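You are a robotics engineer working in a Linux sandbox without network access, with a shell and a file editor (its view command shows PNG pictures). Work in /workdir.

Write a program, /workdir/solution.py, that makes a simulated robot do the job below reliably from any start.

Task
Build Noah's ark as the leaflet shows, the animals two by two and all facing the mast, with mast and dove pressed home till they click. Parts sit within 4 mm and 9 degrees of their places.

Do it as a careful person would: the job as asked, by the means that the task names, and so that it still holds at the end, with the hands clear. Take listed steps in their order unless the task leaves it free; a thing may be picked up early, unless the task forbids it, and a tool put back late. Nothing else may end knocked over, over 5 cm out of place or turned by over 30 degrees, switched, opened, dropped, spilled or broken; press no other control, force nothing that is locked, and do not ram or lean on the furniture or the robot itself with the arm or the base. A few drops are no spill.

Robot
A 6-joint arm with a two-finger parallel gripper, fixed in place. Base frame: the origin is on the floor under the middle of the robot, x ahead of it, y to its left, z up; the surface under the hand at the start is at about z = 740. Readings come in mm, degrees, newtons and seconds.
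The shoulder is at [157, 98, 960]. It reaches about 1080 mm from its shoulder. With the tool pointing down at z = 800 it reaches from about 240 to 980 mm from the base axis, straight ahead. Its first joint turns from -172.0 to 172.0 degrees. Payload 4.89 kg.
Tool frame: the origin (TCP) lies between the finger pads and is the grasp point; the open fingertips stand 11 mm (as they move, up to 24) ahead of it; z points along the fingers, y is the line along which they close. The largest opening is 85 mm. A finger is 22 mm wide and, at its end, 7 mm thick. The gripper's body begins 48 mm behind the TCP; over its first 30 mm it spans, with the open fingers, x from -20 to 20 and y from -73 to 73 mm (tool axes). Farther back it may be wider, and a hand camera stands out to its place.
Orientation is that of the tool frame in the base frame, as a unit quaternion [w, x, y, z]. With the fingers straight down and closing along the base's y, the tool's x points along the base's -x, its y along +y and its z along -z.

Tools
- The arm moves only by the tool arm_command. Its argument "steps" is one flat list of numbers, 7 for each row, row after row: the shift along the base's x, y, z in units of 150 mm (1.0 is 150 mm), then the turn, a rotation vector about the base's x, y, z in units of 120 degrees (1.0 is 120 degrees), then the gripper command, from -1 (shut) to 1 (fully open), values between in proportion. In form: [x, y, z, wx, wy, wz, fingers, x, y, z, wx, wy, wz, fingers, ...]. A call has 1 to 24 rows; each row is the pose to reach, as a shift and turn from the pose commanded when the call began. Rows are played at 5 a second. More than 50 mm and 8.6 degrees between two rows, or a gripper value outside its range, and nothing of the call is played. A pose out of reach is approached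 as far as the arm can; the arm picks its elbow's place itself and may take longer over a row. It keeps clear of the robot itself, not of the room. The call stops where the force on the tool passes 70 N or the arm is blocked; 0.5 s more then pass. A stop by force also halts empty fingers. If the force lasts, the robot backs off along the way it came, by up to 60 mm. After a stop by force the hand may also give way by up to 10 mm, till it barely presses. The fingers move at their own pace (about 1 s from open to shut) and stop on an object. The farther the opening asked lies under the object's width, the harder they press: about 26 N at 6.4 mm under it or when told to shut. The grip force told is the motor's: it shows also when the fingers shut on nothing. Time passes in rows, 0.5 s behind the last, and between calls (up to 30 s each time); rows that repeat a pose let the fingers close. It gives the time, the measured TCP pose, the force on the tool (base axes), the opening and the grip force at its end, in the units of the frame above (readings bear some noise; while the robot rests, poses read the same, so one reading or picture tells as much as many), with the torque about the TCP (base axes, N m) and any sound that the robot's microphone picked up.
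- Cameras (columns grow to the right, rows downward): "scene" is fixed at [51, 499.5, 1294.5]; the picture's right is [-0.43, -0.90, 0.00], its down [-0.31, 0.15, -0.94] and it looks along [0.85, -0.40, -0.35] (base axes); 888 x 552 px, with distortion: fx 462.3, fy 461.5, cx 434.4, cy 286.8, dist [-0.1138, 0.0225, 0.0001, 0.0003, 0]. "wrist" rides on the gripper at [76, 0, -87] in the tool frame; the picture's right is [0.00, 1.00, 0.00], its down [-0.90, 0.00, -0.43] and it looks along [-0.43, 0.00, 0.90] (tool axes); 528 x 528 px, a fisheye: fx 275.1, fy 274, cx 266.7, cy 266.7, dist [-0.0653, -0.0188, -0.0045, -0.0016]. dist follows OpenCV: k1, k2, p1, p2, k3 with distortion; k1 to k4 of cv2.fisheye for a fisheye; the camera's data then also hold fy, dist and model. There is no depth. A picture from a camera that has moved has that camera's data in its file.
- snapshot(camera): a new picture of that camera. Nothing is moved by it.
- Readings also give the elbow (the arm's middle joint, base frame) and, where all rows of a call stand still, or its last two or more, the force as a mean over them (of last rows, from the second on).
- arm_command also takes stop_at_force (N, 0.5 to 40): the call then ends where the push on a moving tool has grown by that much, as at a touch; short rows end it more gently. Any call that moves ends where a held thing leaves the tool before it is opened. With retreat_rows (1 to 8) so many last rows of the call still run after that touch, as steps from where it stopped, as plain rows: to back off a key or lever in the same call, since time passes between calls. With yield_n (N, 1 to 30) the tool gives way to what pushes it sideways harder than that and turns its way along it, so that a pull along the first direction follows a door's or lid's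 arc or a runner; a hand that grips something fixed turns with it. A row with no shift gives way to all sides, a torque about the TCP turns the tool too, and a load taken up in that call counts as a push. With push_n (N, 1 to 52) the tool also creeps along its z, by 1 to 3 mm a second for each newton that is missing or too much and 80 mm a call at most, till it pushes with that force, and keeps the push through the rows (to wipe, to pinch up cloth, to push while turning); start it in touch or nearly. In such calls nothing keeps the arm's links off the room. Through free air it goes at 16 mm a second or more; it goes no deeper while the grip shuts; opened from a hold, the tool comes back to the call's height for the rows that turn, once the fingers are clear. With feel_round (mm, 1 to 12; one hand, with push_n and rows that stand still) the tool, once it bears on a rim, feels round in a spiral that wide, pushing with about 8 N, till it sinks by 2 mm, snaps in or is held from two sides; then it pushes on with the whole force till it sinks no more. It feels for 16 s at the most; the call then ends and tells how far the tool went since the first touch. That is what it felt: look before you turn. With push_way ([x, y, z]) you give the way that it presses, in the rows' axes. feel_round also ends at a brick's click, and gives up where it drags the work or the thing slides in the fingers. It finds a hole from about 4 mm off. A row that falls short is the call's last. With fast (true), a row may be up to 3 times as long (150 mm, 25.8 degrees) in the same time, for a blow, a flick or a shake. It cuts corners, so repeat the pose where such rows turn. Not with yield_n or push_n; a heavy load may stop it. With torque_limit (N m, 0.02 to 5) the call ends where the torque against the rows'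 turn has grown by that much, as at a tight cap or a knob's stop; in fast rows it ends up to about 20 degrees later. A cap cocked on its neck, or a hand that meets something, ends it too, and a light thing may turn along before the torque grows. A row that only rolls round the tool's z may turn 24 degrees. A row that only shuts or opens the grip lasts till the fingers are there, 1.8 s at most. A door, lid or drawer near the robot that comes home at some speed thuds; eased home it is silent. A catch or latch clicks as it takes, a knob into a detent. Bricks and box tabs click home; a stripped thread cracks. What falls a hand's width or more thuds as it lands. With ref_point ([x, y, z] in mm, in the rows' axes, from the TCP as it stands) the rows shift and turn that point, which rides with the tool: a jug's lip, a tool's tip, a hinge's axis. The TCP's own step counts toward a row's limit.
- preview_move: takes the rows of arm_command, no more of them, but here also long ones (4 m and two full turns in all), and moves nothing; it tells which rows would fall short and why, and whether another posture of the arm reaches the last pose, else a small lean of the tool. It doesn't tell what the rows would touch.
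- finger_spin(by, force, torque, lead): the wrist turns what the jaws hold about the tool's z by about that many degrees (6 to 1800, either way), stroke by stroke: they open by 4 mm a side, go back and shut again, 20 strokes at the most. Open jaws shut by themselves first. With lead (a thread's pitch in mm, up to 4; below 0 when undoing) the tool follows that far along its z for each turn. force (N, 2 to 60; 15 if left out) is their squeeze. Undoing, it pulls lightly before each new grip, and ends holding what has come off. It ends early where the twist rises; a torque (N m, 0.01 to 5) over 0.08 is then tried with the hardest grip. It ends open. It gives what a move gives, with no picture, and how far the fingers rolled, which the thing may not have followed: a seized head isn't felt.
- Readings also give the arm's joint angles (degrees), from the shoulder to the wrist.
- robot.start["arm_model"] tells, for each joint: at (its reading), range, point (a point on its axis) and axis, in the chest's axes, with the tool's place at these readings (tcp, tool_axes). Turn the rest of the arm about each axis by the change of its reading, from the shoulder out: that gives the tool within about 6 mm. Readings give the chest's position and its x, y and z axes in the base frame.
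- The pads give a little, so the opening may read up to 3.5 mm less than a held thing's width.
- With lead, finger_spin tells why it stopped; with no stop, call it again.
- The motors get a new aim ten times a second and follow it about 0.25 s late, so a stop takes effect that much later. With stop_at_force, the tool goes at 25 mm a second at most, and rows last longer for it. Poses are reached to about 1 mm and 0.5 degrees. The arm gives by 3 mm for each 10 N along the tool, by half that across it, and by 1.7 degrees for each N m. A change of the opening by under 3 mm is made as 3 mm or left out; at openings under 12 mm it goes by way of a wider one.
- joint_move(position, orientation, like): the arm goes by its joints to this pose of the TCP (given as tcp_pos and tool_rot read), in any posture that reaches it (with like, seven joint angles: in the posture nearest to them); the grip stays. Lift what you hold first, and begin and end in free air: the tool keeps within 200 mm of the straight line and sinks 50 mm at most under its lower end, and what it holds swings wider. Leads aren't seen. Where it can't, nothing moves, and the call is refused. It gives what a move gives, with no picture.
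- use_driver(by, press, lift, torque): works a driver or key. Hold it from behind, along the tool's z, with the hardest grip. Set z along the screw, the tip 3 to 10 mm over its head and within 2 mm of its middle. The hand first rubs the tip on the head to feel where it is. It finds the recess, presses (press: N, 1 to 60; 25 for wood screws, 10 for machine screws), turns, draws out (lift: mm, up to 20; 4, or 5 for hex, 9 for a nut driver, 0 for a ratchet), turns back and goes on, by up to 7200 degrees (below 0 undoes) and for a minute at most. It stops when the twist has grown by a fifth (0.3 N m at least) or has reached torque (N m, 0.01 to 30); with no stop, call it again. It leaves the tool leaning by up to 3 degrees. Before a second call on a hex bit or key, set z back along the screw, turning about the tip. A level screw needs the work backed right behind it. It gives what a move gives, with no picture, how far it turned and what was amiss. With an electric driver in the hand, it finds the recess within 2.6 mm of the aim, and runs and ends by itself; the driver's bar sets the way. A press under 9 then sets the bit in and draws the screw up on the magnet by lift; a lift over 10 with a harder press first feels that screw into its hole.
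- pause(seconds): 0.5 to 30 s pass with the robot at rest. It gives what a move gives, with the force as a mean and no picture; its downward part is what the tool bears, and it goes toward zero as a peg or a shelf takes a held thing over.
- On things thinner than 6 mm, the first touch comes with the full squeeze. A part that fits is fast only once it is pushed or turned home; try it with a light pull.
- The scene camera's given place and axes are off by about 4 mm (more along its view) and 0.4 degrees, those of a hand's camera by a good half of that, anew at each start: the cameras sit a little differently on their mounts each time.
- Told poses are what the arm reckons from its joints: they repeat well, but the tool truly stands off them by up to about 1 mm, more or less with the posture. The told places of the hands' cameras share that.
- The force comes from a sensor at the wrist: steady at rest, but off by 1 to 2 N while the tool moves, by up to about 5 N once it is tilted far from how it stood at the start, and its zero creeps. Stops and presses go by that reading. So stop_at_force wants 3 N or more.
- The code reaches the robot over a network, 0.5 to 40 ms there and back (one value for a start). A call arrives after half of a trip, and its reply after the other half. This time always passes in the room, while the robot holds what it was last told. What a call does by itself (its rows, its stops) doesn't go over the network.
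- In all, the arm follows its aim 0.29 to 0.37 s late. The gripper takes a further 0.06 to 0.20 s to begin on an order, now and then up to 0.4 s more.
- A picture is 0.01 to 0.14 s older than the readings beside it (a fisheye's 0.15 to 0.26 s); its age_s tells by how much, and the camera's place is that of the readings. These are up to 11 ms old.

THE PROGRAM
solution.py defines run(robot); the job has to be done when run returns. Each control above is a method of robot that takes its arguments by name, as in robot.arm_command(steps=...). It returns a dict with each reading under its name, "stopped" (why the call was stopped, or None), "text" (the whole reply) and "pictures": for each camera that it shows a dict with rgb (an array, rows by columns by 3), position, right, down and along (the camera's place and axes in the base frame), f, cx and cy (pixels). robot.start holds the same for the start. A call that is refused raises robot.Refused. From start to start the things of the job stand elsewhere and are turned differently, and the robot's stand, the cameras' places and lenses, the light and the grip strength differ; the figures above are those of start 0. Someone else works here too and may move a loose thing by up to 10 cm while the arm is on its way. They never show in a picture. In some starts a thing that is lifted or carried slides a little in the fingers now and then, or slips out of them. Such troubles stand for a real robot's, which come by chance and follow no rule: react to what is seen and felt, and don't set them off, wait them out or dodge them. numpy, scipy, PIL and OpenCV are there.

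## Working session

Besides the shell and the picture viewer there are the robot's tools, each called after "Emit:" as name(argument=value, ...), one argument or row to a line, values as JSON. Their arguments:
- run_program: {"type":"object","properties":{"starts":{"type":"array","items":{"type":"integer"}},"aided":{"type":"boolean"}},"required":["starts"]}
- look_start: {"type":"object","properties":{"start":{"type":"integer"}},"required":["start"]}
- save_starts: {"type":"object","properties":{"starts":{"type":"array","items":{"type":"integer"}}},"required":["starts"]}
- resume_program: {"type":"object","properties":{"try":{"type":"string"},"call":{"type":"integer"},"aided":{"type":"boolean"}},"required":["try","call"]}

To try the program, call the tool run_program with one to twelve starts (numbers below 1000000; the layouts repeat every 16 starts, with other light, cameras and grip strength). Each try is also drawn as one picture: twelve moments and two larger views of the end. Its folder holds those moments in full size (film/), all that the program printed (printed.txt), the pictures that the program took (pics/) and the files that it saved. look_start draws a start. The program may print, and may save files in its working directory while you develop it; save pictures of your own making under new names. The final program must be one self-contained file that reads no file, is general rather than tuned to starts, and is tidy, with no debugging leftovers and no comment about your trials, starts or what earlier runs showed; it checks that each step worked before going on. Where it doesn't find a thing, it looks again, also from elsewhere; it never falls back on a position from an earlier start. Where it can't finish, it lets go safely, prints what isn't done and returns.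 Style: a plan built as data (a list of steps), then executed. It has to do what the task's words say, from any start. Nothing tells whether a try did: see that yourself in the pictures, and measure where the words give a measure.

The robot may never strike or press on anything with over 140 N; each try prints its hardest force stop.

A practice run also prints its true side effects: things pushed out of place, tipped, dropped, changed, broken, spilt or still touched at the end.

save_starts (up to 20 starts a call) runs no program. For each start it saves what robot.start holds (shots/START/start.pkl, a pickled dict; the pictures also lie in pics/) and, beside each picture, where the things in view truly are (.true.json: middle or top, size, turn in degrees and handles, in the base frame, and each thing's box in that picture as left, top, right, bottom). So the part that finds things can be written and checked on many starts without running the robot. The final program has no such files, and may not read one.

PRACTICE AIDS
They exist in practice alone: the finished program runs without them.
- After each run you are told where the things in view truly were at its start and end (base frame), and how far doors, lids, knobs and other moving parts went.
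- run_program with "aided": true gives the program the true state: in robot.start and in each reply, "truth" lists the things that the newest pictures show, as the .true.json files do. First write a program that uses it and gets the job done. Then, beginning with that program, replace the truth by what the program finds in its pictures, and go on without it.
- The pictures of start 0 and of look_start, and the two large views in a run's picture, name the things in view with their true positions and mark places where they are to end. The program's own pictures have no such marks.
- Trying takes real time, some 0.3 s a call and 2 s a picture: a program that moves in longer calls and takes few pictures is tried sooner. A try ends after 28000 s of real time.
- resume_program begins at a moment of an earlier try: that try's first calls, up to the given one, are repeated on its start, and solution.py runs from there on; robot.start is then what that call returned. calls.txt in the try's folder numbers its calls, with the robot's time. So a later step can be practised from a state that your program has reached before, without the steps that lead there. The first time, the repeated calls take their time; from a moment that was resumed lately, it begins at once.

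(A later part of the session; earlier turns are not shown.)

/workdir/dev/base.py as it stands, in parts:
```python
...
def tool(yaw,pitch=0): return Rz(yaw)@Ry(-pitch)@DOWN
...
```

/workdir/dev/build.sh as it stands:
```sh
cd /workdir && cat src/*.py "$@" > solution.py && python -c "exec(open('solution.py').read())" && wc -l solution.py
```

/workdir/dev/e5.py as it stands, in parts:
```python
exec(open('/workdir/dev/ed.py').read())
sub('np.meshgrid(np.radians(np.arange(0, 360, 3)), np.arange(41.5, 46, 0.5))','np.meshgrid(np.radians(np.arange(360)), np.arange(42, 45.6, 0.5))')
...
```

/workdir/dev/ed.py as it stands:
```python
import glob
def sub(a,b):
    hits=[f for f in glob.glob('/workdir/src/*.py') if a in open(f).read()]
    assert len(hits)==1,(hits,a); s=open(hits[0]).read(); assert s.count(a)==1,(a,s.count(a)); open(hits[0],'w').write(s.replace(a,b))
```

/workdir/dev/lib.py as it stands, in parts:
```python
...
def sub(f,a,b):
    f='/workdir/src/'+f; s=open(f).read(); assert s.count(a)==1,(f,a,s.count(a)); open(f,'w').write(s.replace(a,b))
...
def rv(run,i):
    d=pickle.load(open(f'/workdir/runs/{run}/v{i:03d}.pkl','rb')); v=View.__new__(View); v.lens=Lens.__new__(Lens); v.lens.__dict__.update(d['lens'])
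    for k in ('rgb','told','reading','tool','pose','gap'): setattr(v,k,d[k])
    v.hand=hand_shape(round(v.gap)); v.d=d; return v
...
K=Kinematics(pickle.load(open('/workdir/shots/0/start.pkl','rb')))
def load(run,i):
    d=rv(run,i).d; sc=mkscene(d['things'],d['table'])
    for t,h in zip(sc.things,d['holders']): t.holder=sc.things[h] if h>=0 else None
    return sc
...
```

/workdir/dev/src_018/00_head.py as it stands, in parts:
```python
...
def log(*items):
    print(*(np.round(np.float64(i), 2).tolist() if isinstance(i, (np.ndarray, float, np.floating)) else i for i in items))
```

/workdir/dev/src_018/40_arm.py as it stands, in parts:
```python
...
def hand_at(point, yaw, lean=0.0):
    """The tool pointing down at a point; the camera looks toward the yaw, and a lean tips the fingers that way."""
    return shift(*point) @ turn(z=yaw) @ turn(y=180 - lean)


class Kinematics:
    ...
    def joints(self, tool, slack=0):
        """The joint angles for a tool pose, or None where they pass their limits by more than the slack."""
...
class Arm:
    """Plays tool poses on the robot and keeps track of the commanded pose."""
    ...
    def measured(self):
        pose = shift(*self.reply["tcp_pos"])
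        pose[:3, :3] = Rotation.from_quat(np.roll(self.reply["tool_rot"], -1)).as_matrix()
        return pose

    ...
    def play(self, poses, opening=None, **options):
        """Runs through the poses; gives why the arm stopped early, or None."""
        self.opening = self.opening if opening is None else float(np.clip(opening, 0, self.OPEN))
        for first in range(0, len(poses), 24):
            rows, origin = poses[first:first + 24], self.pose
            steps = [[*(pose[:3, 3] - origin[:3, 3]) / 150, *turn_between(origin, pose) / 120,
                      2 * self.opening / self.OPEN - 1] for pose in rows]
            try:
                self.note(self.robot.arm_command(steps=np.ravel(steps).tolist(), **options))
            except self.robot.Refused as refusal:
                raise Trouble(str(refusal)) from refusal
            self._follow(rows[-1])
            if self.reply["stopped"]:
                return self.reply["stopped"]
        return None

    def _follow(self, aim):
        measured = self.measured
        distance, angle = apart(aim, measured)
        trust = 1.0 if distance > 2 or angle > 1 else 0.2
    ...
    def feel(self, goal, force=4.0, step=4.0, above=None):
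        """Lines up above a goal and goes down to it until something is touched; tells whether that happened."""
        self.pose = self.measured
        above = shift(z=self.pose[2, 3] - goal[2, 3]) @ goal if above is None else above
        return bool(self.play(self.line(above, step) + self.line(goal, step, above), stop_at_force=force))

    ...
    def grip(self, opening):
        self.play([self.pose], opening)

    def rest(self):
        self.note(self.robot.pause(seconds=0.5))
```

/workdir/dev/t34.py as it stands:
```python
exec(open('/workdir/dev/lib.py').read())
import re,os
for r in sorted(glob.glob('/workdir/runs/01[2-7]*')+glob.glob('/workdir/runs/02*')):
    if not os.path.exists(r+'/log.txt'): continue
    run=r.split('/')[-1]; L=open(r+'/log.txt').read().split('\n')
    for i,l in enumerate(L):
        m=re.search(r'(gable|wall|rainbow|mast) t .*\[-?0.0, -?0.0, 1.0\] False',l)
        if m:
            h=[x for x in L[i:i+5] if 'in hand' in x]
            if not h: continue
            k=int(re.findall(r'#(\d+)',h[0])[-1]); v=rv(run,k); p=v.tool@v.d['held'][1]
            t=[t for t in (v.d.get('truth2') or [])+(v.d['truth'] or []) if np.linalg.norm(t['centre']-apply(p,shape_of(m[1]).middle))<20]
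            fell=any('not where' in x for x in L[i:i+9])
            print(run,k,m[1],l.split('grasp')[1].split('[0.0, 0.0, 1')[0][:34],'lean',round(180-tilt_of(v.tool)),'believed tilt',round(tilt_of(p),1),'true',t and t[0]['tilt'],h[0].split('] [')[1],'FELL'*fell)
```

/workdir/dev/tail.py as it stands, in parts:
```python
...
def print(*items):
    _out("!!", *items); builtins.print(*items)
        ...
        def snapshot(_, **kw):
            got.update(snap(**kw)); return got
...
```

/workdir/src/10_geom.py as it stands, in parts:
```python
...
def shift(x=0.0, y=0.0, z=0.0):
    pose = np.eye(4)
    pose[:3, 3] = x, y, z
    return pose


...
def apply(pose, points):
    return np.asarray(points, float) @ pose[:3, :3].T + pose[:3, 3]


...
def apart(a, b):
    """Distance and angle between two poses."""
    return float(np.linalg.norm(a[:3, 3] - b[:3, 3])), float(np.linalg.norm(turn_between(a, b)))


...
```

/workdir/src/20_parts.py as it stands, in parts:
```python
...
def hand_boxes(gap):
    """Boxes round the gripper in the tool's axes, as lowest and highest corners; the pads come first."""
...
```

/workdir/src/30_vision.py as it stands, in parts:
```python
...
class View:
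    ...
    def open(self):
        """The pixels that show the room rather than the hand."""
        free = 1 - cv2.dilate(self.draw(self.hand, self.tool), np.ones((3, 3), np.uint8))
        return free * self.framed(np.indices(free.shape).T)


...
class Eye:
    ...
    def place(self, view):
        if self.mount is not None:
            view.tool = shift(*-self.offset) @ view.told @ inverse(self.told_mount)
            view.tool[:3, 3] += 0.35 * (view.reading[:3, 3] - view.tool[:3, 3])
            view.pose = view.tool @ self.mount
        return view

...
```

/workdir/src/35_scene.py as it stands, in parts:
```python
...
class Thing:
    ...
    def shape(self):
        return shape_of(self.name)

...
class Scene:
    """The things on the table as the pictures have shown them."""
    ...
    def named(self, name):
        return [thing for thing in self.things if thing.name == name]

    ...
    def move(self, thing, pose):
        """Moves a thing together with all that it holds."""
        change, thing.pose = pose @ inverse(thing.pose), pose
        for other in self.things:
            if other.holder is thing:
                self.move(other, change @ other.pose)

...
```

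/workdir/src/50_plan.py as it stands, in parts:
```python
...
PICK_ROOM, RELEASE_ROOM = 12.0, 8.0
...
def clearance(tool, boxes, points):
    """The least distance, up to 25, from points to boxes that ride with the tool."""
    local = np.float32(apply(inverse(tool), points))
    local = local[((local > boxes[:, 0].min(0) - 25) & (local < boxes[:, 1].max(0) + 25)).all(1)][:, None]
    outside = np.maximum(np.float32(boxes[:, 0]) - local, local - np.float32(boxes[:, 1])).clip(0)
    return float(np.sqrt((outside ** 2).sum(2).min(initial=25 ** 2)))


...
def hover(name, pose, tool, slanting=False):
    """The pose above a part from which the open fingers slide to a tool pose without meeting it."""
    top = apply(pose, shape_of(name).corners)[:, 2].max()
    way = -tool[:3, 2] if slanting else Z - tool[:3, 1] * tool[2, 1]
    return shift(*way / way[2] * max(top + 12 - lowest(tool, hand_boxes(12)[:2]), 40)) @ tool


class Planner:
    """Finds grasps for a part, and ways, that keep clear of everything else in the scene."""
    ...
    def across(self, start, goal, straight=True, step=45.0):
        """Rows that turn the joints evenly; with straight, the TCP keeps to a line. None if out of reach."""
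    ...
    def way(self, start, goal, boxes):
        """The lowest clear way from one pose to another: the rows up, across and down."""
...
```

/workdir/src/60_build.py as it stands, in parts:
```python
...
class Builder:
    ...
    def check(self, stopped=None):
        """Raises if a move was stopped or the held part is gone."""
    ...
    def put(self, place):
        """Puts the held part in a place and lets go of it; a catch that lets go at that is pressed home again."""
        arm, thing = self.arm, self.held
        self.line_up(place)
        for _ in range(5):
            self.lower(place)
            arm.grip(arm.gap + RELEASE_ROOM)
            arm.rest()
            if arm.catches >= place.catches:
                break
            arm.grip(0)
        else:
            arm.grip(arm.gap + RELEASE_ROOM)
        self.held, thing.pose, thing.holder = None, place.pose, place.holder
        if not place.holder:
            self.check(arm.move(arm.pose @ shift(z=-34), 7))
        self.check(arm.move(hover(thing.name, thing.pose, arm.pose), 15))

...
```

```bash
cd /workdir && sed -i "s/if not h: continue/if not h or '#' not in h[0]: continue/" dev/t34.py && timeout 300 python dev/t34.py | sed 's/_start/ /; s/believed tilt/b/'
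```

```text
012 16 23 gable  [-0.0, -16.24, 34.52] 76 12.87 [6 lean 45 b 0.4 true 0 0.06, 2.07, 0.2] 0.84 False 
012 16 37 wall  [43.06, 0.0, 44.13] 6 10.25 [590. lean 50 b 0.2 true 0 -0.1, -5.97, 0.68] 0.95 False 
012 17 21 gable  [-0.0, -11.88, 36.44] 76 7.86 [74 lean 36 b 0.1 true 0 0.05, 0.28, 0.09] 0.89 False 
012 17 46 wall  [9.5, 0.0, 38.5] 6 7.08 [525.0, 2 lean 45 b 0.2 true 0 0.0, 1.02, 0.19] 1.0 False 
012 17 48 wall  [-43.06, 0.0, 44.13] 6 10.25 [630 lean 50 b 0.1 true 0 -0.03, -2.01, 0.46] 1.0 False 
012 18 26 wall  [-43.06, 0.0, 44.13] 6 10.25 [545 lean 50 b 0.1 true 0 -0.01, -0.57, 0.33] 1.0 False 
012 19 30 wall  [43.06, 0.0, 44.13] 6 10.25 [540. lean 50 b 0.2 true 0 -0.03, -1.06, 0.47] 0.98 False 
013 17 44 gable  [-0.0, -16.24, 34.52] 76 12.87 [3 lean 45 b 0.1 true 0 0.05, 1.4, 0.12] 0.89 False FELL
013 17 50 gable  [-0.0, 16.24, 34.52] 76 12.87 [31 lean 45 b 0.2 true 0 -0.24, 0.28, -0.04] 0.87 False 
013 17 62 wall  [-43.06, 0.0, 44.13] 6 10.25 [315 lean 50 b 0.1 true 0 -0.07, -2.11, 0.42] 1.0 False 
013 17 144 rainbow  [45.5, -22.13, 67.4] 21 13.17 [65 lean 45 b 0.2 true [] -0.19, 0.04, 0.63] 0.96 False 
013 18 119 mast  [22.1, 0.0, 76.16] 12 10.22 [715. lean 54 b 0.4 true [] -0.32, 0.95, 0.05] 0.8 False 
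013 19 33 wall  [-43.06, 0.0, 44.13] 6 10.25 [345 lean 50 b 0.3 true 0 0.04, 0.36, 0.02] 1.0 False 
013 19 135 rainbow  [45.5, -22.13, 67.4] 21 13.17 [56 lean 45 b 0.3 true [] 0.24, -0.04, 0.25] 0.97 False 
013 20 29 wall  [-9.5, 0.0, 38.5] 6 7.08 [315.0,  lean 45 b 0.2 true 0 0.11, -0.46, -0.18] 1.0 False 
013 20 31 wall  [43.06, 0.0, 44.13] 6 10.25 [200. lean 50 b 0.1 true 0 -0.01, -2.17, 0.14] 0.99 False 
015 23 26 wall  [43.06, 0.0, 44.13] 6 10.25 [375. lean 50 b 0.1 true 0 -0.02, -1.62, 0.63] 0.93 False 
015 24 26 wall  [-43.06, 0.0, 44.13] 6 10.25 [640 lean 50 b 0.2 true 0 0.07, 0.46, -0.01] 0.96 False 
015 25 26 wall  [43.06, 0.0, 44.13] 6 10.25 [690. lean 50 b 0.1 true 0 -0.01, 0.07, 0.48] 0.96 False 
015 26 26 wall  [-43.06, 0.0, 44.13] 6 10.25 [275 lean 50 b 0.2 true 0 -0.02, -0.52, 0.58] 0.99 False 
015 27 28 wall  [43.06, 0.0, 44.13] 6 10.25 [245. lean 50 b 0.1 true 0 -0.03, -0.73, 0.57] 0.96 False 
015 28 26 wall  [43.06, 0.0, 44.13] 6 10.25 [330. lean 50 b 0.2 true 0 -0.04, -1.83, 0.64] 0.97 False 
015 29 27 wall  [-43.06, 0.0, 44.13] 6 10.25 [520 lean 50 b 0.2 true 0 0.02, -0.82, 0.08] 0.96 False 
015 30 26 wall  [-43.06, 0.0, 44.13] 6 10.25 [275 lean 50 b 0.3 true 11 -0.04, 0.34, 0.33] 0.84 False 
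015 31 26 wall  [-43.06, 0.0, 44.13] 6 10.25 [230 lean 50 b 0.3 true 0 -0.09, -2.26, 0.64] 1.0 False 
015 32 26 wall  [43.06, 0.0, 44.13] 6 10.25 [585. lean 50 b 0.2 true 0 0.01, 1.7, 0.06] 0.98 False 
015 33 27 wall  [-43.06, 0.0, 44.13] 6 10.25 [315 lean 50 b 0.3 true 0 -0.01, -5.19, 0.02] 0.98 False 
015 34 26 wall  [-43.06, 0.0, 44.13] 6 10.25 [390 lean 50 b 0.1 true 0 0.04, -0.98, 0.01] 1.0 False 
016 35 30 wall  [-43.06, 0.0, 44.13] 6 10.25 [345 lean 50 b 0.1 true 0 0.01, 0.26, 0.0] 0.98 False 
016 36 21 gable  [0.0, -2.89, 34.1] 76 8.06 [285.0 lean 54 b 0.2 true 1 0.03, -2.68, -0.27] 0.71 True 
016 36 31 gable  [-0.0, -16.24, 34.52] 76 13.04 [2 lean 45 b 0.2 true 0 0.12, 1.83, 0.17] 0.86 False FELL
016 36 37 gable  [-0.0, -16.24, 34.52] 76 13.04 [2 lean 45 b 0.2 true 1 0.13, -5.52, 0.28] 0.65 False 
016 36 45 wall  [43.06, 0.0, 44.13] 6 10.25 [300. lean 50 b 0.1 true 11 -0.01, 7.08, 0.13] 0.97 False 
016 36 65 wall  [-9.5, -0.0, 38.5] 6 7.39 [365.0, lean 45 b 0.3 true 0 0.0, -3.99, -0.03] 0.98 False 
016 36 193 rainbow  [-45.5, -22.13, 67.4] 21 14.69 [4 lean 45 b 0.1 true [] -0.07, 0.14, -0.51] 0.97 False FELL
016 36 199 rainbow  [-45.5, 12.01, 69.42] 21 10.63 [4 lean 36 b 0.2 true [] -1.95, 0.06, 0.53] 0.96 False FELL
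016 36 205 rainbow  [45.5, -23.33, 63.83] 21 15.82 [3 lean 54 b 0.2 true [] 0.22, 0.12, 0.93] 0.95 False FELL
016 36 211 rainbow  [-45.5, 12.01, 69.42] 21 10.23 [4 lean 36 b 0.2 true [] -1.84, -0.14, 0.36] 0.95 False FELL
016 36 217 rainbow  [45.5, -23.33, 63.83] 21 15.82 [3 lean 54 b 0.2 true [] 0.29, 0.18, 0.62] 0.96 False FELL
016 37 27 wall  [43.06, 0.0, 44.13] 6 10.25 [385. lean 50 b 0.2 true 5 -0.05, 2.85, 0.43] 0.97 False 
016 38 21 gable  [-0.0, -12.42, 34.52] 76 9.83 [44 lean 45 b 0.3 true 1 -0.01, -0.47, 0.21] 0.86 False 
016 38 32 wall  [43.06, 0.0, 44.13] 6 10.25 [255. lean 50 b 0.2 true 0 -0.08, -3.14, 0.57] 0.97 False 
016 39 30 wall  [-43.06, 0.0, 44.13] 6 10.25 [385 lean 50 b 0.2 true 0 0.1, 0.6, -0.01] 1.0 False 
016 39 38 wall  [-9.5, 0.0, 38.5] 6 7.39 [385.0,  lean 45 b 0.1 true 1 0.08, 0.26, -0.1] 1.0 False 
016 40 21 gable  [-0.0, -16.24, 34.52] 76 13.04 [6 lean 45 b 0.5 true 0 -0.1, 0.02, 0.18] 0.84 False 
016 40 47 wall  [-43.06, 0.0, 44.13] 6 10.25 [640 lean 50 b 0.0 true 0 0.09, 0.47, 0.02] 0.98 False 
017 41 27 gable  [-0.0, -16.24, 34.52] 76 13.04 [6 lean 45 b 0.3 true 0 0.17, 1.37, 0.12] 0.92 False 
017 41 51 wall  [43.06, 0.0, 44.13] 6 10.25 [690. lean 50 b 0.4 true 0 -0.01, 0.68, 0.28] 0.98 False 
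017 41 141 mast  [22.1, 0.0, 51.16] 12 11.55 [770. lean 54 b 0.4 true [] 0.08, 4.13, 0.08] 0.81 False 
017 42 27 wall  [-43.06, 0.0, 44.13] 6 10.25 [275 lean 50 b 0.2 true 0 -0.04, -2.94, 0.36] 1.0 False 
017 43 31 wall  [43.06, 0.0, 44.13] 6 10.25 [250. lean 50 b 0.4 true 1 -0.03, -0.96, 0.47] 1.0 False 
017 44 26 gable  [-0.0, -16.24, 34.52] 76 13.04 [6 lean 45 b 0.2 true 0 -0.24, -0.37, -0.05] 0.91 False 
017 44 37 wall  [-9.5, 0.0, 38.5] 6 7.39 [375.0,  lean 45 b 0.1 true 0 -0.09, 0.14, 0.08] 1.0 False 
017 44 39 wall  [43.06, 0.0, 44.13] 6 10.25 [330. lean 50 b 0.1 true 0 -0.01, -1.79, 0.49] 0.97 False 
017 45 31 gable  [-0.0, 16.24, 34.52] 76 13.04 [51 lean 45 b 0.3 true 0 0.13, 0.36, 0.09] 0.92 False 
017 45 39 wall  [43.06, 0.0, 44.13] 6 10.25 [520. lean 50 b 0.2 true 3 -0.02, 0.07, 0.41] 0.99 False 
017 46 28 wall  [-43.06, 0.0, 44.13] 6 10.25 [275 lean 50 b 0.2 true 0 0.0, -1.27, 0.2] 0.93 False 
017 46 136 rainbow  [-45.5, -22.13, 67.4] 21 14.69 [8 lean 45 b 0.3 true [] 0.24, 0.36, -0.25] 0.98 False 
020 63 27 wall  [43.06, 0.0, 44.13] 6 10.25 [230. lean 50 b 0.5 true 0 -0.02, -1.48, 0.34] 0.96 False 
020 63 106 rainbow  [-45.5, 22.13, 67.4] 21 14.69 [77 lean 45 b 0.2 true [] 0.16, -0.3, 0.23] 0.97 False 
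020 64 27 wall  [43.06, 0.0, 44.13] 6 10.25 [585. lean 50 b 0.1 true 0 0.01, -3.85, -0.03] 1.0 False 
020 64 35 wall  [-9.5, -0.0, 38.5] 6 7.39 [580.0, lean 45 b 0.1 true 0 0.0, -1.75, -0.0] 1.0 False 
020 64 97 mast  [7.93, 0.0, 80.92] 12 6.02 [720.0 lean 36 b 0.1 true [] 0.15, -0.81, 0.02] 0.88 False 
020 65 34 wall  [-43.06, 0.0, 44.13] 6 10.25 [315 lean 50 b 0.2 true 0 0.05, -8.65, -0.26] 0.96 False 
020 66 21 gable  [-0.0, -16.24, 34.52] 76 13.04 [7 lean 45 b 0.2 true 1 -0.07, -0.77, -0.24] 0.88 False 
020 66 32 gable  [-0.0, -16.24, 34.52] 76 13.04 [7 lean 45 b 0.0 true 0 -0.05, -0.47, 0.02] 0.88 False 
020 66 40 wall  [-43.06, 0.0, 44.13] 6 10.25 [205 lean 50 b 0.1 true 0 -0.03, -2.06, 0.52] 0.98 False 
020 66 49 wall  [38.1, 0.0, 46.8] 6 7.12 [420.0,  lean 25 b 0.4 true 0 -0.02, -5.84, 0.16] 0.98 False 
020 66 121 mast  [20.86, 0.0, 79.55] 12 9.32 [715. lean 45 b 0.2 true [] -0.2, -1.82, 0.02] 0.9 False 
020 67 21 gable  [-0.0, -16.24, 34.52] 76 13.04 [5 lean 45 b 0.1 true 0 0.02, -0.24, 0.05] 0.87 False 
020 67 36 wall  [-43.06, 0.0, 44.13] 6 10.25 [345 lean 50 b 0.2 true 0 0.02, 0.12, -0.02] 1.0 False 
020 67 118 mast  [20.86, 0.0, 79.55] 12 9.32 [815. lean 45 b 0.2 true [] 1.0, -0.62, 0.04] 0.91 False 
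020 67 133 rainbow  [-45.5, 9.4, 67.4] 21 11.01 [565. lean 45 b 0.2 true [] -1.63, -0.35, 0.52] 0.96 False 
020 68 26 gable  [0.0, -16.44, 31.95] 76 14.16 [27 lean 54 b 0.2 true 0 0.08, -0.36, -0.24] 0.94 False FELL
020 68 32 gable  [0.0, 5.32, 35.86] 76 8.36 [275.0 lean 54 b 0.3 true 2 0.13, 1.02, -0.77] 0.96 False FELL
020 68 38 gable  [-0.0, -16.24, 34.52] 76 13.04 [3 lean 45 b 0.3 true 1 0.01, 0.23, 0.1] 0.84 False FELL
020 68 46 gable  [-0.0, -16.24, 34.52] 76 13.04 [3 lean 45 b 0.1 true 0 0.22, 2.25, 0.32] 0.78 False FELL
020 68 52 gable  [0.0, -16.44, 31.95] 76 14.16 [32 lean 54 b 0.2 true 1 0.07, 0.33, 0.12] 0.95 False 
020 68 122 rainbow  [-45.5, -22.13, 67.4] 21 14.69 [3 lean 45 b 0.2 true [] 0.09, 0.18, -0.57] 0.95 False 
```

```bash
cd /workdir && grep -n "snapshot" runs/020_start68/calls.txt | sed -n 39,40p | cut -c1-100; A=$(grep -n "snapshot" runs/020_start68/calls.txt | sed -n 39p | cut -d: -f1); sed -n "$A,$((A+10))p" runs/020_start68/calls.txt | cut -c1-260; cat > dev/t35.py <<'E'
exec(open('/workdir/dev/lib.py').read())
run='020_start68'
for k in (26,27,32,33,38,39,46,47,52,53):
    v=rv(run,k); print(k,v.tool[:3,3],v.tool[:3,2],v.tool[:3,1],K.joints(v.tool,30),[(t['centre'],t['tilt']) for t in (v.d.get('truth2') or []) if 'gable' in t['name'] and t['centre'][0]<500])
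E
timeout 100 python dev/t35.py
```

```text
171:171 351.8 s snapshot
181:181 373.4 s snapshot
171 351.8 s snapshot
172 356.2 s arm_command
173 357.3 s arm_command
174 358.3 s pause
175 360.1 s arm_command
176 361.4 s arm_command
177 362.8 s arm_command
178 368.3 s arm_command
179 372.4 s arm_command
180 373.4 s pause
181 373.4 s snapshot
26 [265.96 679.94 797.21] [ 0.4  -0.7  -0.59] [-0.87 -0.5   0.  ] [ 73.71  68.71  36.94  62.05 125.67 -31.71] [([275.0, 665.0, 802.0], 0)]
27 [275.05 665.18 851.66] [ 0.    0.01 -1.  ] [ 0.5  -0.87 -0.  ] [  61.03   36.48   85.68  122.5    90.02 -148.97] [([287.0, 645.0, 755.0], 70)]
32 [272.71 669.35 800.76] [ 0.4  -0.7  -0.59] [-0.87 -0.5   0.  ] [ 73.01  66.3   41.29  64.57 125.91 -32.32] [([276.0, 664.0, 800.0], 2)]
33 [275.14 664.69 850.12] [-0.01 -0.   -1.  ] [-0.5   0.86  0.  ] [ 60.89  36.7   85.4  121.92  89.7   30.64] [([257.0, 697.0, 743.0], 90)]
38 [327.04 723.7  799.6 ] [ 0.35 -0.61 -0.71] [ 0.87  0.5  -0.  ] [ 69.54  73.66  24.38  65.59 122.86 139.18] [([336.0, 708.0, 800.0], 1)]
39 [335.28 709.99 850.77] [-0.  0. -1.] [ 0.5  -0.87 -0.  ] [  58.63   44.33   71.56  115.83   89.9  -151.38] [([346.0, 691.0, 743.0], 90)]
46 [327.05 723.67 798.85] [ 0.35 -0.61 -0.71] [ 0.87  0.5  -0.  ] [ 69.57  73.62  24.6   65.78 123.   139.36] [([335.0, 710.0, 800.0], 0)]
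47 [334.9  709.88 849.85] [-0. -0. -1.] [ 0.5  -0.87  0.  ] [  58.69   44.36   71.65  115.95   90.02 -151.35] [([317.0, 740.0, 743.0], 90)]
52 [310.11 723.62 797.28] [ 0.7  -0.4  -0.59] [-0.5  -0.87 -0.  ] [ 75.03  61.91  56.56  99.06 141.29 -65.62] [([327.0, 714.0, 799.0], 1)]
53 [548.23 612.98 860.66] [-0.  0. -1.] [ 0.68  0.73 -0.  ] [ 41.51  46.72  65.56 112.19  89.7   84.42] [([326.0, 715.0, 777.0], 0)]
```

```bash
cd /workdir && cat > dev/r1.py <<'E'


def run(robot):
    arm = Arm(robot); arm.opening = 0
    def show(tag):
        r = robot.snapshot(camera="wrist")
        log(tag, arm.measured[:3, 3], arm.measured[:3, 2], arm.gap, arm.force, [(t['centre'], t['tilt'], t['yaw']) for t in r['truth'] if 'gable' in t['name'] and t['centre'][0] < 500])
    arm.rest(); show("down")
    arm.grip(arm.gap + RELEASE_ROOM); show("open")
    arm.rest(); show("rest")
    arm.rest(); show("rest")
    arm.move(arm.pose @ shift(z=-34), 7); show("back")
    arm.rest(); show("rest")
    arm.move(shift(z=50) @ arm.pose, 15); show("up")
    arm.rest(); show("rest")
E
sh dev/build.sh dev/r1.py
```

```text
2073 solution.py
```

Emit:
resume_program(
  try="020_start68",
  call=172,
  aided=true,
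)

```text
start 68: the program ran to its end; ended at 366 s after 16 calls; force stops 0; side effects: none; picture: runs/021_start68/film.png
truly, at the start (base frame, mm): ark hull middle [639.0, 350.0, 763.0], turned -45.0 degrees; cabin gable middle [205.0, 480.0, 782.0], turned -59.0 degrees; cabin wall middle [252.0, 509.0, 764.0], turned -59.0 degrees; cabin gable middle [299.0, 538.0, 782.0], turned -59.0 degrees; cabin wall middle [346.0, 566.0, 764.0], turned -59.0 degrees; cabin roof middle [950.0, 50.0, 766.0], turned -113.0 degrees; wooden sheep middle [469.0, 244.0, 760.0], turned -57.0 degrees; wooden giraffe middle [549.0, 612.0, 782.0], turned -43.0 degrees; wooden lion middle [675.0, 96.0, 764.0], turned -6.0 degrees; wooden elephant middle [391.0, 330.0, 764.0], turned 34.0 degrees; wooden lion middle [446.0, 194.0, 764.0], turned -134.0 degrees; wooden elephant middle [572.0, 257.0, 764.0], turned -60.0 degrees; wooden sheep middle [741.0, -66.0, 760.0], turned 99.0 degrees; wooden giraffe middle [644.0, 159.0, 782.0], turned -67.0 degrees; blue peg doll middle [727.0, -130.0, 767.0], turned -87.0 degrees; purple peg doll middle [783.0, 107.0, 767.0], turned 25.0 degrees
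truly, at the end (base frame, mm): ark hull middle [639.0, 350.0, 763.0], turned -45.0 degrees; cabin gable middle [664.0, 324.0, 813.0], turned 45.0 degrees; cabin wall middle [252.0, 509.0, 764.0], turned -58.0 degrees; cabin gable middle [335.0, 710.0, 777.0], turned 30.0 degrees; cabin wall middle [346.0, 566.0, 764.0], turned -58.0 degrees; cabin roof middle [950.0, 50.0, 766.0], turned -113.0 degrees; wooden sheep middle [469.0, 244.0, 760.0], turned -57.0 degrees; wooden giraffe middle [549.0, 612.0, 782.0], turned -43.0 degrees; wooden lion middle [675.0, 96.0, 764.0], turned -6.0 degrees; wooden elephant middle [391.0, 330.0, 764.0], turned 34.0 degrees; wooden lion middle [446.0, 194.0, 764.0], turned -134.0 degrees; wooden elephant middle [572.0, 257.0, 764.0], turned -60.0 degrees; wooden sheep middle [741.0, -66.0, 760.0], turned 99.0 degrees; wooden giraffe middle [644.0, 159.0, 782.0], turned -67.0 degrees; blue peg doll middle [727.0, -130.0, 767.0], turned -87.0 degrees; purple peg doll middle [783.0, 107.0, 767.0], turned 25.0 degrees
down [326.6, 724.8, 776.2] [0.35, -0.61, -0.71] 76.0 [2.06, -0.81, 0.51] [([335.0, 710.0, 777.0], 1, 30.0)]
open [326.7, 724.8, 776.2] [0.35, -0.61, -0.71] 84.7 [1.98, -0.83, 0.06] [([335.0, 710.0, 777.0], 0, 30.0)]
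rest [326.7, 724.8, 776.2] [0.35, -0.61, -0.71] 84.7 [2.05, -0.81, -0.09] [([335.0, 710.0, 777.0], 0, 30.0)]
rest [326.7, 724.8, 776.2] [0.35, -0.61, -0.71] 84.7 [2.05, -0.84, -0.08] [([335.0, 710.0, 777.0], 0, 30.0)]
back [314.0, 745.0, 800.2] [0.35, -0.61, -0.71] 84.7 [2.4, -1.1, -0.3] [([335.0, 710.0, 777.0], 0, 30.0)]
rest [313.8, 744.6, 800.2] [0.35, -0.61, -0.71] 84.7 [2.23, -0.75, -0.45] [([335.0, 710.0, 777.0], 0, 30.0)]
up [313.9, 743.2, 824.6] [0.35, -0.61, -0.71] 84.7 [2.1, -0.9, -0.2] [([335.0, 710.0, 777.0], 0, 30.0)]
rest [313.9, 743.2, 824.5] [0.35, -0.61, -0.71] 84.7 [1.94, -0.79, -0.52] [([335.0, 710.0, 777.0], 0, 30.0)]
```

```bash
cd /workdir && cat > dev/e6.py <<'E'
exec(open('/workdir/dev/ed.py').read())
sub('''        if not place.holder:
            self.check(arm.move(arm.pose @ shift(z=-34), 7))
''','''        back = arm.pose @ shift(z=-34)
        if not place.holder and arm.links.joints(shift(z=25) @ hover(thing.name, thing.pose, back)) is not None:
            self.check(arm.move(back, 7))
''')
sub('''                return self.reply["stopped"]
        return None
''','''                return self.reply["stopped"]
            if apart(rows[-1], self.measured)[0] > 4 and not options: log("SHORT", apart(rows[-1], self.measured), self.reply["joint angles"])
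            if apart(rows[-1], self.measured)[0] > 12:
                return "the arm fell short"
        return None
''')
E
python dev/e6.py; cat > dev/t36.py <<'E'
exec(open('/workdir/dev/lib.py').read())
for run,k,nm in [('020_start68',26,'gable'),('020_start68',32,'gable'),('020_start68',38,'gable'),('020_start68',52,'gable'),('013_start17',44,'gable'),('016_start36',31,'gable'),('016_start36',37,'gable'),('016_start36',193,'rainbow'),('016_start36',199,'rainbow'),('016_start36',205,'rainbow'),('020_start68',122,'rainbow')]:
    v=rv(run,k); t=shift(z=-25)@v.tool; p=t@v.d['held'][1]; b=t@shift(z=-34)
    print(run,k,*[K.joints(x,30)[2].round() for x in (t,hover(nm,p,t),b,hover(nm,p,b),shift(z=25)@hover(nm,p,b))])
print(pickle.load(open('/workdir/shots/0/start.pkl','rb'))['arm_model']['range'])
E
python dev/t36.py
```

```text
020_start68 26 37.0 35.0 25.0 21.0 18.0
020_start68 32 42.0 39.0 31.0 28.0 26.0
020_start68 38 25.0 20.0 0.0 0.0 0.0
020_start68 52 57.0 56.0 53.0 52.0 51.0
013_start17 44 114.0 113.0 112.0 111.0 110.0
016_start36 31 40.0 36.0 30.0 26.0 24.0
016_start36 37 40.0 36.0 30.0 26.0 23.0
016_start36 193 128.0 128.0 130.0 129.0 128.0
016_start36 199 140.0 138.0 141.0 139.0 138.0
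016_start36 205 120.0 117.0 119.0 117.0 115.0
020_start68 122 130.0 130.0 132.0 131.0 130.0
[[-170.0, 170.0], [-95.0, 112.0], [0.0, 0.0], [2.0, 164.0], [-66.0, 273.0], [-170.0, 170.0], [-175.0, 175.0]]
```

```bash
cd /workdir && for n in 27 33; do A=$(grep -n "snapshot" runs/020_start68/calls.txt | sed -n ${n}p | cut -d: -f1); sed -n "$A,$((A+10))p" runs/020_start68/calls.txt | tr '\n' ';'; echo; done; sh dev/build.sh dev/r1.py
```

```text
112 225.8 s snapshot;113 229.9 s arm_command;114 231.2 s arm_command;115 232.2 s pause;116 233.9 s arm_command;117 235.4 s arm_command;118 236.4 s arm_command;119 240.5 s arm_command;120 241.5 s pause;121 241.5 s snapshot;122 243.0 s arm_command;
141 283.2 s snapshot;142 287.4 s arm_command;143 289.2 s arm_command;144 290.2 s pause;145 291.9 s arm_command;146 293.4 s arm_command;147 294.3 s arm_command;148 298.4 s arm_command;149 299.4 s pause;150 299.5 s snapshot;151 300.8 s arm_command;
2077 solution.py
```

Emit:
resume_program(
  try="020_start68",
  call=113,
  aided=true,
)

```text
start 68: the program ran to its end; ended at 239 s after 16 calls; force stops 0; side effects: none; picture: runs/022_start68/film.png
truly, at the start (base frame, mm): ark hull middle [639.0, 350.0, 763.0], turned -45.0 degrees; cabin gable middle [205.0, 480.0, 782.0], turned -59.0 degrees; cabin wall middle [252.0, 509.0, 764.0], turned -59.0 degrees; cabin gable middle [299.0, 538.0, 782.0], turned -59.0 degrees; cabin wall middle [346.0, 566.0, 764.0], turned -59.0 degrees; cabin roof middle [950.0, 50.0, 766.0], turned -113.0 degrees; wooden sheep middle [469.0, 244.0, 760.0], turned -57.0 degrees; wooden giraffe middle [549.0, 612.0, 782.0], turned -43.0 degrees; wooden lion middle [675.0, 96.0, 764.0], turned -6.0 degrees; wooden elephant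 middle [391.0, 330.0, 764.0], turned 34.0 degrees; wooden lion middle [446.0, 194.0, 764.0], turned -134.0 degrees; wooden elephant middle [572.0, 257.0, 764.0], turned -60.0 degrees; wooden sheep middle [741.0, -66.0, 760.0], turned 99.0 degrees; wooden giraffe middle [644.0, 159.0, 782.0], turned -67.0 degrees; blue peg doll middle [727.0, -130.0, 767.0], turned -87.0 degrees; purple peg doll middle [783.0, 107.0, 767.0], turned 25.0 degrees
truly, at the end (base frame, mm): ark hull middle [639.0, 350.0, 763.0], turned -45.0 degrees; cabin gable middle [664.0, 324.0, 813.0], turned 45.0 degrees; cabin wall middle [252.0, 509.0, 764.0], turned -58.0 degrees; cabin gable middle [276.0, 665.0, 777.0], turned -150.0 degrees; cabin wall middle [346.0, 566.0, 764.0], turned -58.0 degrees; cabin roof middle [950.0, 50.0, 766.0], turned -113.0 degrees; wooden sheep middle [469.0, 244.0, 760.0], turned -57.0 degrees; wooden giraffe middle [549.0, 612.0, 782.0], turned -43.0 degrees; wooden lion middle [675.0, 96.0, 764.0], turned -6.0 degrees; wooden elephant middle [391.0, 330.0, 764.0], turned 34.0 degrees; wooden lion middle [446.0, 194.0, 764.0], turned -134.0 degrees; wooden elephant middle [572.0, 257.0, 764.0], turned -60.0 degrees; wooden sheep middle [741.0, -66.0, 760.0], turned 99.0 degrees; wooden giraffe middle [644.0, 159.0, 782.0], turned -67.0 degrees; blue peg doll middle [727.0, -130.0, 767.0], turned -87.0 degrees; purple peg doll middle [783.0, 107.0, 767.0], turned 25.0 degrees
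down [267.5, 678.9, 772.9] [0.4, -0.7, -0.59] 76.0 [2.42, -1.06, 0.79] [([276.0, 664.0, 777.0], 0, -150.0)]
open [267.5, 678.9, 772.9] [0.4, -0.7, -0.59] 84.7 [2.33, -1.01, 0.36] [([276.0, 665.0, 777.0], 0, -150.0)]
rest [267.5, 678.9, 772.9] [0.4, -0.7, -0.59] 84.7 [2.31, -1.03, 0.3] [([276.0, 665.0, 777.0], 0, -150.0)]
rest [267.5, 678.9, 772.9] [0.4, -0.7, -0.59] 84.7 [2.32, -1.04, 0.33] [([276.0, 665.0, 777.0], 0, -150.0)]
back [253.5, 702.2, 792.7] [0.4, -0.7, -0.59] 84.7 [2.6, -1.2, -0.6] [([276.0, 665.0, 777.0], 0, -150.0)]
rest [253.4, 702.3, 792.8] [0.4, -0.7, -0.59] 84.7 [2.62, -1.19, -0.52] [([276.0, 665.0, 777.0], 0, -150.0)]
up [253.5, 702.8, 843.1] [0.4, -0.7, -0.59] 84.7 [2.2, -1.6, -1.0] [([276.0, 665.0, 777.0], 0, -150.0)]
rest [253.5, 702.7, 843.0] [0.4, -0.7, -0.59] 84.7 [2.01, -1.25, -0.9] [([276.0, 665.0, 777.0], 0, -150.0)]
```

Emit:
resume_program(
  try="020_start68",
  call=142,
  aided=true,
)

```text
start 68: the program ran to its end; ended at 297 s after 16 calls; force stops 0; side effects: none; picture: runs/023_start68/film.png
truly, at the start (base frame, mm): ark hull middle [639.0, 350.0, 763.0], turned -45.0 degrees; cabin gable middle [205.0, 480.0, 782.0], turned -59.0 degrees; cabin wall middle [252.0, 509.0, 764.0], turned -59.0 degrees; cabin gable middle [299.0, 538.0, 782.0], turned -59.0 degrees; cabin wall middle [346.0, 566.0, 764.0], turned -59.0 degrees; cabin roof middle [950.0, 50.0, 766.0], turned -113.0 degrees; wooden sheep middle [469.0, 244.0, 760.0], turned -57.0 degrees; wooden giraffe middle [549.0, 612.0, 782.0], turned -43.0 degrees; wooden lion middle [675.0, 96.0, 764.0], turned -6.0 degrees; wooden elephant middle [391.0, 330.0, 764.0], turned 34.0 degrees; wooden lion middle [446.0, 194.0, 764.0],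 turned -134.0 degrees; wooden elephant middle [572.0, 257.0, 764.0], turned -60.0 degrees; wooden sheep middle [741.0, -66.0, 760.0], turned 99.0 degrees; wooden giraffe middle [644.0, 159.0, 782.0], turned -67.0 degrees; blue peg doll middle [727.0, -130.0, 767.0], turned -87.0 degrees; purple peg doll middle [783.0, 107.0, 767.0], turned 25.0 degrees
truly, at the end (base frame, mm): ark hull middle [639.0, 350.0, 763.0], turned -45.0 degrees; cabin gable middle [664.0, 324.0, 813.0], turned 45.0 degrees; cabin wall middle [252.0, 509.0, 764.0], turned -58.0 degrees; cabin gable middle [285.0, 641.0, 756.0], turned -141.0 degrees; cabin wall middle [346.0, 566.0, 764.0], turned -58.0 degrees; cabin roof middle [950.0, 50.0, 766.0], turned -113.0 degrees; wooden sheep middle [469.0, 244.0, 760.0], turned -57.0 degrees; wooden giraffe middle [549.0, 612.0, 782.0], turned -43.0 degrees; wooden lion middle [675.0, 96.0, 764.0], turned -6.0 degrees; wooden elephant middle [391.0, 330.0, 764.0], turned 34.0 degrees; wooden lion middle [446.0, 194.0, 764.0], turned -134.0 degrees; wooden elephant middle [572.0, 257.0, 764.0], turned -60.0 degrees; wooden sheep middle [741.0, -66.0, 760.0], turned 99.0 degrees; wooden giraffe middle [644.0, 159.0, 782.0], turned -67.0 degrees; blue peg doll middle [727.0, -130.0, 767.0], turned -87.0 degrees; purple peg doll middle [783.0, 107.0, 767.0], turned 25.0 degrees
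down [272.2, 670.1, 777.5] [0.42, -0.7, -0.58] 76.0 [2.3, -1.08, 1.05] [([275.0, 665.0, 777.0], 1, -150.0)]
open [272.2, 670.1, 777.5] [0.42, -0.7, -0.58] 84.0 [2.29, -0.96, 0.41] [([285.0, 641.0, 756.0], 69, -141.0)]
rest [272.2, 670.1, 777.5] [0.42, -0.7, -0.58] 84.0 [2.3, -0.92, 0.29] [([285.0, 641.0, 756.0], 69, -141.0)]
rest [272.2, 670.1, 777.5] [0.42, -0.7, -0.58] 84.0 [2.31, -0.89, 0.25] [([285.0, 641.0, 756.0], 69, -141.0)]
back [257.8, 693.0, 796.9] [0.42, -0.7, -0.58] 84.0 [2.9, -1.1, -0.3] [([285.0, 641.0, 756.0], 69, -141.0)]
rest [257.8, 693.0, 796.9] [0.42, -0.7, -0.58] 84.0 [2.64, -1.04, -0.48] [([285.0, 641.0, 756.0], 69, -141.0)]
up [258.5, 694.2, 847.2] [0.42, -0.7, -0.58] 84.0 [2.3, -0.9, -0.7] [([285.0, 641.0, 756.0], 69, -141.0)]
rest [258.5, 694.1, 847.0] [0.42, -0.7, -0.58] 84.0 [2.08, -0.8, -0.89] [([285.0, 641.0, 756.0], 69, -141.0)]
```

```bash
cd /workdir && cat > dev/t37.py <<'E'
exec(open('/workdir/dev/lib.py').read())
run='020_start68'
v=rv(run,26); t=shift(z=-25)@v.tool; sc=load(run,27); g=[x for x in sc.named('gable') if not x.holder][0]
start=hover('gable',g.pose,t@shift(z=-34)); goal=rv(run,27).reading
boxes=np.r_[hand_boxes(84.7),hand_boxes(18),hand_boxes(51)]
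legs=Planner(sc,K).way(start,goal,boxes); P=apply(g.pose,g.shape.skin)
for leg in legs:
    print('leg')
    for r in leg: print(r[:3,3],K.joints(r,30),[round(clearance(r,hand_boxes(o),P),1) for o in (84.7,51,18)])
E
python dev/t37.py
```

```text
leg
[252.44 703.88 851.7 ] [ 75.02  72.55  20.91  49.19 124.76 -30.56] [25.0, 25.0, 25.0]
leg
[253.95 701.29 851.7 ] [ 74.19  69.23  26.57  54.46 122.38 -38.37] [25.0, 25.0, 25.0]
[255.46 698.7  851.7 ] [ 73.34  66.16  31.72  59.49 120.02 -46.18] [25.0, 25.0, 25.0]
[256.97 696.11 851.7 ] [ 72.48  63.26  36.57  64.39 117.68 -54.01] [25.0, 25.0, 25.0]
[258.48 693.51 851.7 ] [ 71.61  60.48  41.23  69.23 115.35 -61.84] [25.0, 25.0, 24.2]
[259.99 690.92 851.7 ] [ 70.71  57.8   45.73  74.02 113.03 -69.7 ] [25.0, 25.0, 22.5]
[261.5  688.33 851.7 ] [ 69.81  55.21  50.12  78.81 110.72 -77.56] [25.0, 25.0, 20.9]
[263.01 685.74 851.7 ] [ 68.89  52.7   54.42  83.58 108.43 -85.44] [25.0, 25.0, 19.5]
[264.52 683.15 851.7 ] [ 67.95  50.29  58.62  88.37 106.13 -93.34] [25.0, 25.0, 18.4]
[266.03 680.55 851.7 ] [  67.     47.97   62.74   93.16  103.85 -101.24] [25.0, 25.0, 17.5]
[267.55 677.96 851.7 ] [  66.04   45.75   66.79   97.98  101.56 -109.17] [25.0, 25.0, 16.7]
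[269.06 675.37 851.7 ] [  65.07   43.64   70.75  102.83   99.28 -117.1 ] [25.0, 25.0, 16.2]
[270.57 672.78 851.7 ] [  64.08   41.64   74.64  107.71   96.99 -125.05] [25.0, 25.0, 15.7]
[272.08 670.18 851.7 ] [  63.08   39.76   78.43  112.63   94.69 -133.01] [25.0, 25.0, 15.2]
[273.59 667.59 851.7 ] [  62.07   38.03   82.14  117.59   92.4  -140.99] [25.0, 25.0, 14.8]
[275.1 665.  851.7] [  61.04   36.44   85.76  122.6    90.09 -148.98] [25.0, 25.0, 14.7]
leg
[275.1 665.  851.7] [  61.04   36.44   85.76  122.6    90.09 -148.98] [25.0, 25.0, 14.7]
```

```bash
cd /workdir && cat > dev/r2.py <<'E'


def run(robot):
    arm = Arm(robot)
    def show(tag):
        r = robot.snapshot(camera="wrist")
        log(tag, arm.measured[:3, 3], arm.measured[:3, 2], arm.gap, arm.reply["joint angles"], [(t['centre'], t['tilt'], t['yaw']) for t in r['truth'] if 'gable' in t['name'] and t['centre'][0] < 500])
    show("start"); arm.rest(); show("rest")
    goal = hand_at((275.1, 665, 851.7), 30); start = arm.pose
    if abs(arm.links.joints(goal)[5] + 149) > 5: goal = hand_at((275.1, 665, 851.7), 210)
    P = Planner(Scene(), arm.links)
    for up in (20, 10, 5, 0):
        a, b = shift(z=up) @ start, shift(z=up) @ goal
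        arm.play(P.across(arm.pose, shift(z=40) @ arm.pose)); arm.play(P.across(arm.pose, shift(z=20) @ a)); arm.move(a)
        arm.play(P.across(a, b), 18); show(f"there {up}")
E
sh dev/build.sh dev/r2.py
```

```text
2077 solution.py
```

Emit:
resume_program(
  try="020_start68",
  call=118,
  aided=true,
)

```text
start 68: the program ran to its end; ended at 272 s after 23 calls; force stops 0; side effects: none; picture: runs/024_start68/film.png
truly, at the start (base frame, mm): ark hull middle [639.0, 350.0, 763.0], turned -45.0 degrees; cabin gable middle [205.0, 480.0, 782.0], turned -59.0 degrees; cabin wall middle [252.0, 509.0, 764.0], turned -59.0 degrees; cabin gable middle [299.0, 538.0, 782.0], turned -59.0 degrees; cabin wall middle [346.0, 566.0, 764.0], turned -59.0 degrees; cabin roof middle [950.0, 50.0, 766.0], turned -113.0 degrees; wooden sheep middle [469.0, 244.0, 760.0], turned -57.0 degrees; wooden giraffe middle [549.0, 612.0, 782.0], turned -43.0 degrees; wooden lion middle [675.0, 96.0, 764.0], turned -6.0 degrees; wooden elephant middle [391.0, 330.0, 764.0], turned 34.0 degrees; wooden lion middle [446.0, 194.0, 764.0], turned -134.0 degrees; wooden elephant middle [572.0, 257.0, 764.0], turned -60.0 degrees; wooden sheep middle [741.0, -66.0, 760.0], turned 99.0 degrees; wooden giraffe middle [644.0, 159.0, 782.0], turned -67.0 degrees; blue peg doll middle [727.0, -130.0, 767.0], turned -87.0 degrees; purple peg doll middle [783.0, 107.0, 767.0], turned 25.0 degrees
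truly, at the end (base frame, mm): ark hull middle [639.0, 350.0, 763.0], turned -45.0 degrees; cabin gable middle [664.0, 324.0, 813.0], turned 45.0 degrees; cabin wall middle [252.0, 509.0, 764.0], turned -58.0 degrees; cabin gable middle [287.0, 645.0, 755.0], turned -146.0 degrees; cabin wall middle [346.0, 566.0, 764.0], turned -58.0 degrees; cabin roof middle [950.0, 50.0, 766.0], turned -113.0 degrees; wooden sheep middle [469.0, 244.0, 760.0], turned -57.0 degrees; wooden giraffe middle [549.0, 612.0, 782.0], turned -43.0 degrees; wooden elephant middle [391.0, 330.0, 764.0], turned 34.0 degrees; wooden lion middle [446.0, 194.0, 764.0], turned -134.0 degrees; wooden sheep middle [741.0, -66.0, 760.0], turned 99.0 degrees; purple peg doll middle [783.0, 107.0, 767.0], turned 25.0 degrees; wooden rainbow middle [393.0, 595.0, 807.0], turned -58.0 degrees; ark mast middle [878.0, -41.0, 807.0], turned -44.0 degrees; wall rack middle [299.0, 538.0, 751.0], turned -58.0 degrees; chapel window leaflet middle [669.0, 669.0, 873.0], turned 135.0 degrees
start [253.6, 702.5, 866.1] [0.4, -0.7, -0.59] 84.7 [74.9, 71.2, 0.0, 21.3, 48.9, 124.7, -30.9] [([287.0, 645.0, 755.0], 70, -146.0)]
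rest [253.6, 702.5, 865.8] [0.4, -0.7, -0.59] 84.7 [74.9, 71.3, 0.0, 21.2, 48.8, 124.7, -30.8] [([287.0, 645.0, 755.0], 70, -146.0)]
there 20 [275.2, 664.9, 872.6] [0.01, 0.0, -1.0] 18.2 [61.1, 35.1, 0.0, 84.6, 120.0, 90.1, -149.3] [([287.0, 645.0, 755.0], 70, -146.0)]
there 10 [275.2, 664.6, 862.0] [0.0, 0.0, -1.0] 18.2 [61.1, 35.8, 0.0, 85.0, 121.0, 90.1, -149.0] [([287.0, 645.0, 755.0], 70, -146.0)]
there 5 [275.3, 664.6, 856.8] [0.0, -0.0, -1.0] 18.2 [61.1, 36.3, 0.0, 85.0, 121.2, 90.2, -149.1] [([287.0, 645.0, 755.0], 70, -146.0)]
there 0 [274.9, 665.0, 851.8] [-0.0, -0.0, -1.0] 18.2 [61.0, 36.6, 0.0, 85.3, 121.8, 90.0, -148.8] [([287.0, 645.0, 755.0], 70, -146.0)]
```

```bash
cd /workdir && cat > dev/r1.py <<'E'


def run(robot):
    arm = Arm(robot); arm.opening = 0
    def show(tag):
        r = robot.snapshot(camera="wrist")
        t = [t for t in r['truth'] if 'gable' in t['name'] and t['centre'][0] < 500][0]
        log(tag, arm.gap, arm.reply["gripper_force"], t['centre'], t['tilt']); return t['tilt']
    for mode in (1, 0):
      for k in range(8):
        if mode: arm.grip(arm.gap - 1); k or show("soft")
        arm.grip(arm.gap + RELEASE_ROOM); arm.rest()
        if show(f"open {mode}") > 20: return
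        arm.grip(0); p = arm.pose; arm.move(shift(z=10) @ p); arm.feel(p, step=1.8)
E
sh dev/build.sh dev/r1.py
```

```text
2076 solution.py
```

Emit:
resume_program(
  try="020_start68",
  call=142,
  aided=true,
)

```text
start 68: the program ran to its end; ended at 291 s after 5 calls; force stops 0; side effects: none; picture: runs/025_start68/film.png
truly, at the start (base frame, mm): ark hull middle [639.0, 350.0, 763.0], turned -45.0 degrees; cabin gable middle [205.0, 480.0, 782.0], turned -59.0 degrees; cabin wall middle [252.0, 509.0, 764.0], turned -59.0 degrees; cabin gable middle [299.0, 538.0, 782.0], turned -59.0 degrees; cabin wall middle [346.0, 566.0, 764.0], turned -59.0 degrees; cabin roof middle [950.0, 50.0, 766.0], turned -113.0 degrees; wooden sheep middle [469.0, 244.0, 760.0], turned -57.0 degrees; wooden giraffe middle [549.0, 612.0, 782.0], turned -43.0 degrees; wooden lion middle [675.0, 96.0, 764.0], turned -6.0 degrees; wooden elephant middle [391.0, 330.0, 764.0], turned 34.0 degrees; wooden lion middle [446.0, 194.0, 764.0], turned -134.0 degrees; wooden elephant middle [572.0, 257.0, 764.0], turned -60.0 degrees; wooden sheep middle [741.0, -66.0, 760.0], turned 99.0 degrees; wooden giraffe middle [644.0, 159.0, 782.0], turned -67.0 degrees; blue peg doll middle [727.0, -130.0, 767.0], turned -87.0 degrees; purple peg doll middle [783.0, 107.0, 767.0], turned 25.0 degrees
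truly, at the end (base frame, mm): ark hull middle [639.0, 350.0, 763.0], turned -45.0 degrees; cabin gable middle [664.0, 324.0, 813.0], turned 45.0 degrees; cabin wall middle [252.0, 509.0, 764.0], turned -58.0 degrees; cabin gable middle [257.0, 697.0, 743.0], turned -150.0 degrees; cabin wall middle [346.0, 566.0, 764.0], turned -58.0 degrees; cabin roof middle [950.0, 50.0, 766.0], turned -113.0 degrees; wooden sheep middle [469.0, 244.0, 760.0], turned -57.0 degrees; wooden giraffe middle [549.0, 612.0, 782.0], turned -43.0 degrees; wooden lion middle [675.0, 96.0, 764.0], turned -6.0 degrees; wooden elephant middle [391.0, 330.0, 764.0], turned 34.0 degrees; wooden lion middle [446.0, 194.0, 764.0], turned -134.0 degrees; wooden elephant middle [572.0, 257.0, 764.0], turned -60.0 degrees; wooden sheep middle [741.0, -66.0, 760.0], turned 99.0 degrees; wooden giraffe middle [644.0, 159.0, 782.0], turned -67.0 degrees; blue peg doll middle [727.0, -130.0, 767.0], turned -87.0 degrees; purple peg doll middle [783.0, 107.0, 767.0], turned 25.0 degrees
soft 75.2 0.1 [257.0, 697.0, 743.0] 90
open 1 83.2 0.1 [257.0, 697.0, 743.0] 90
```

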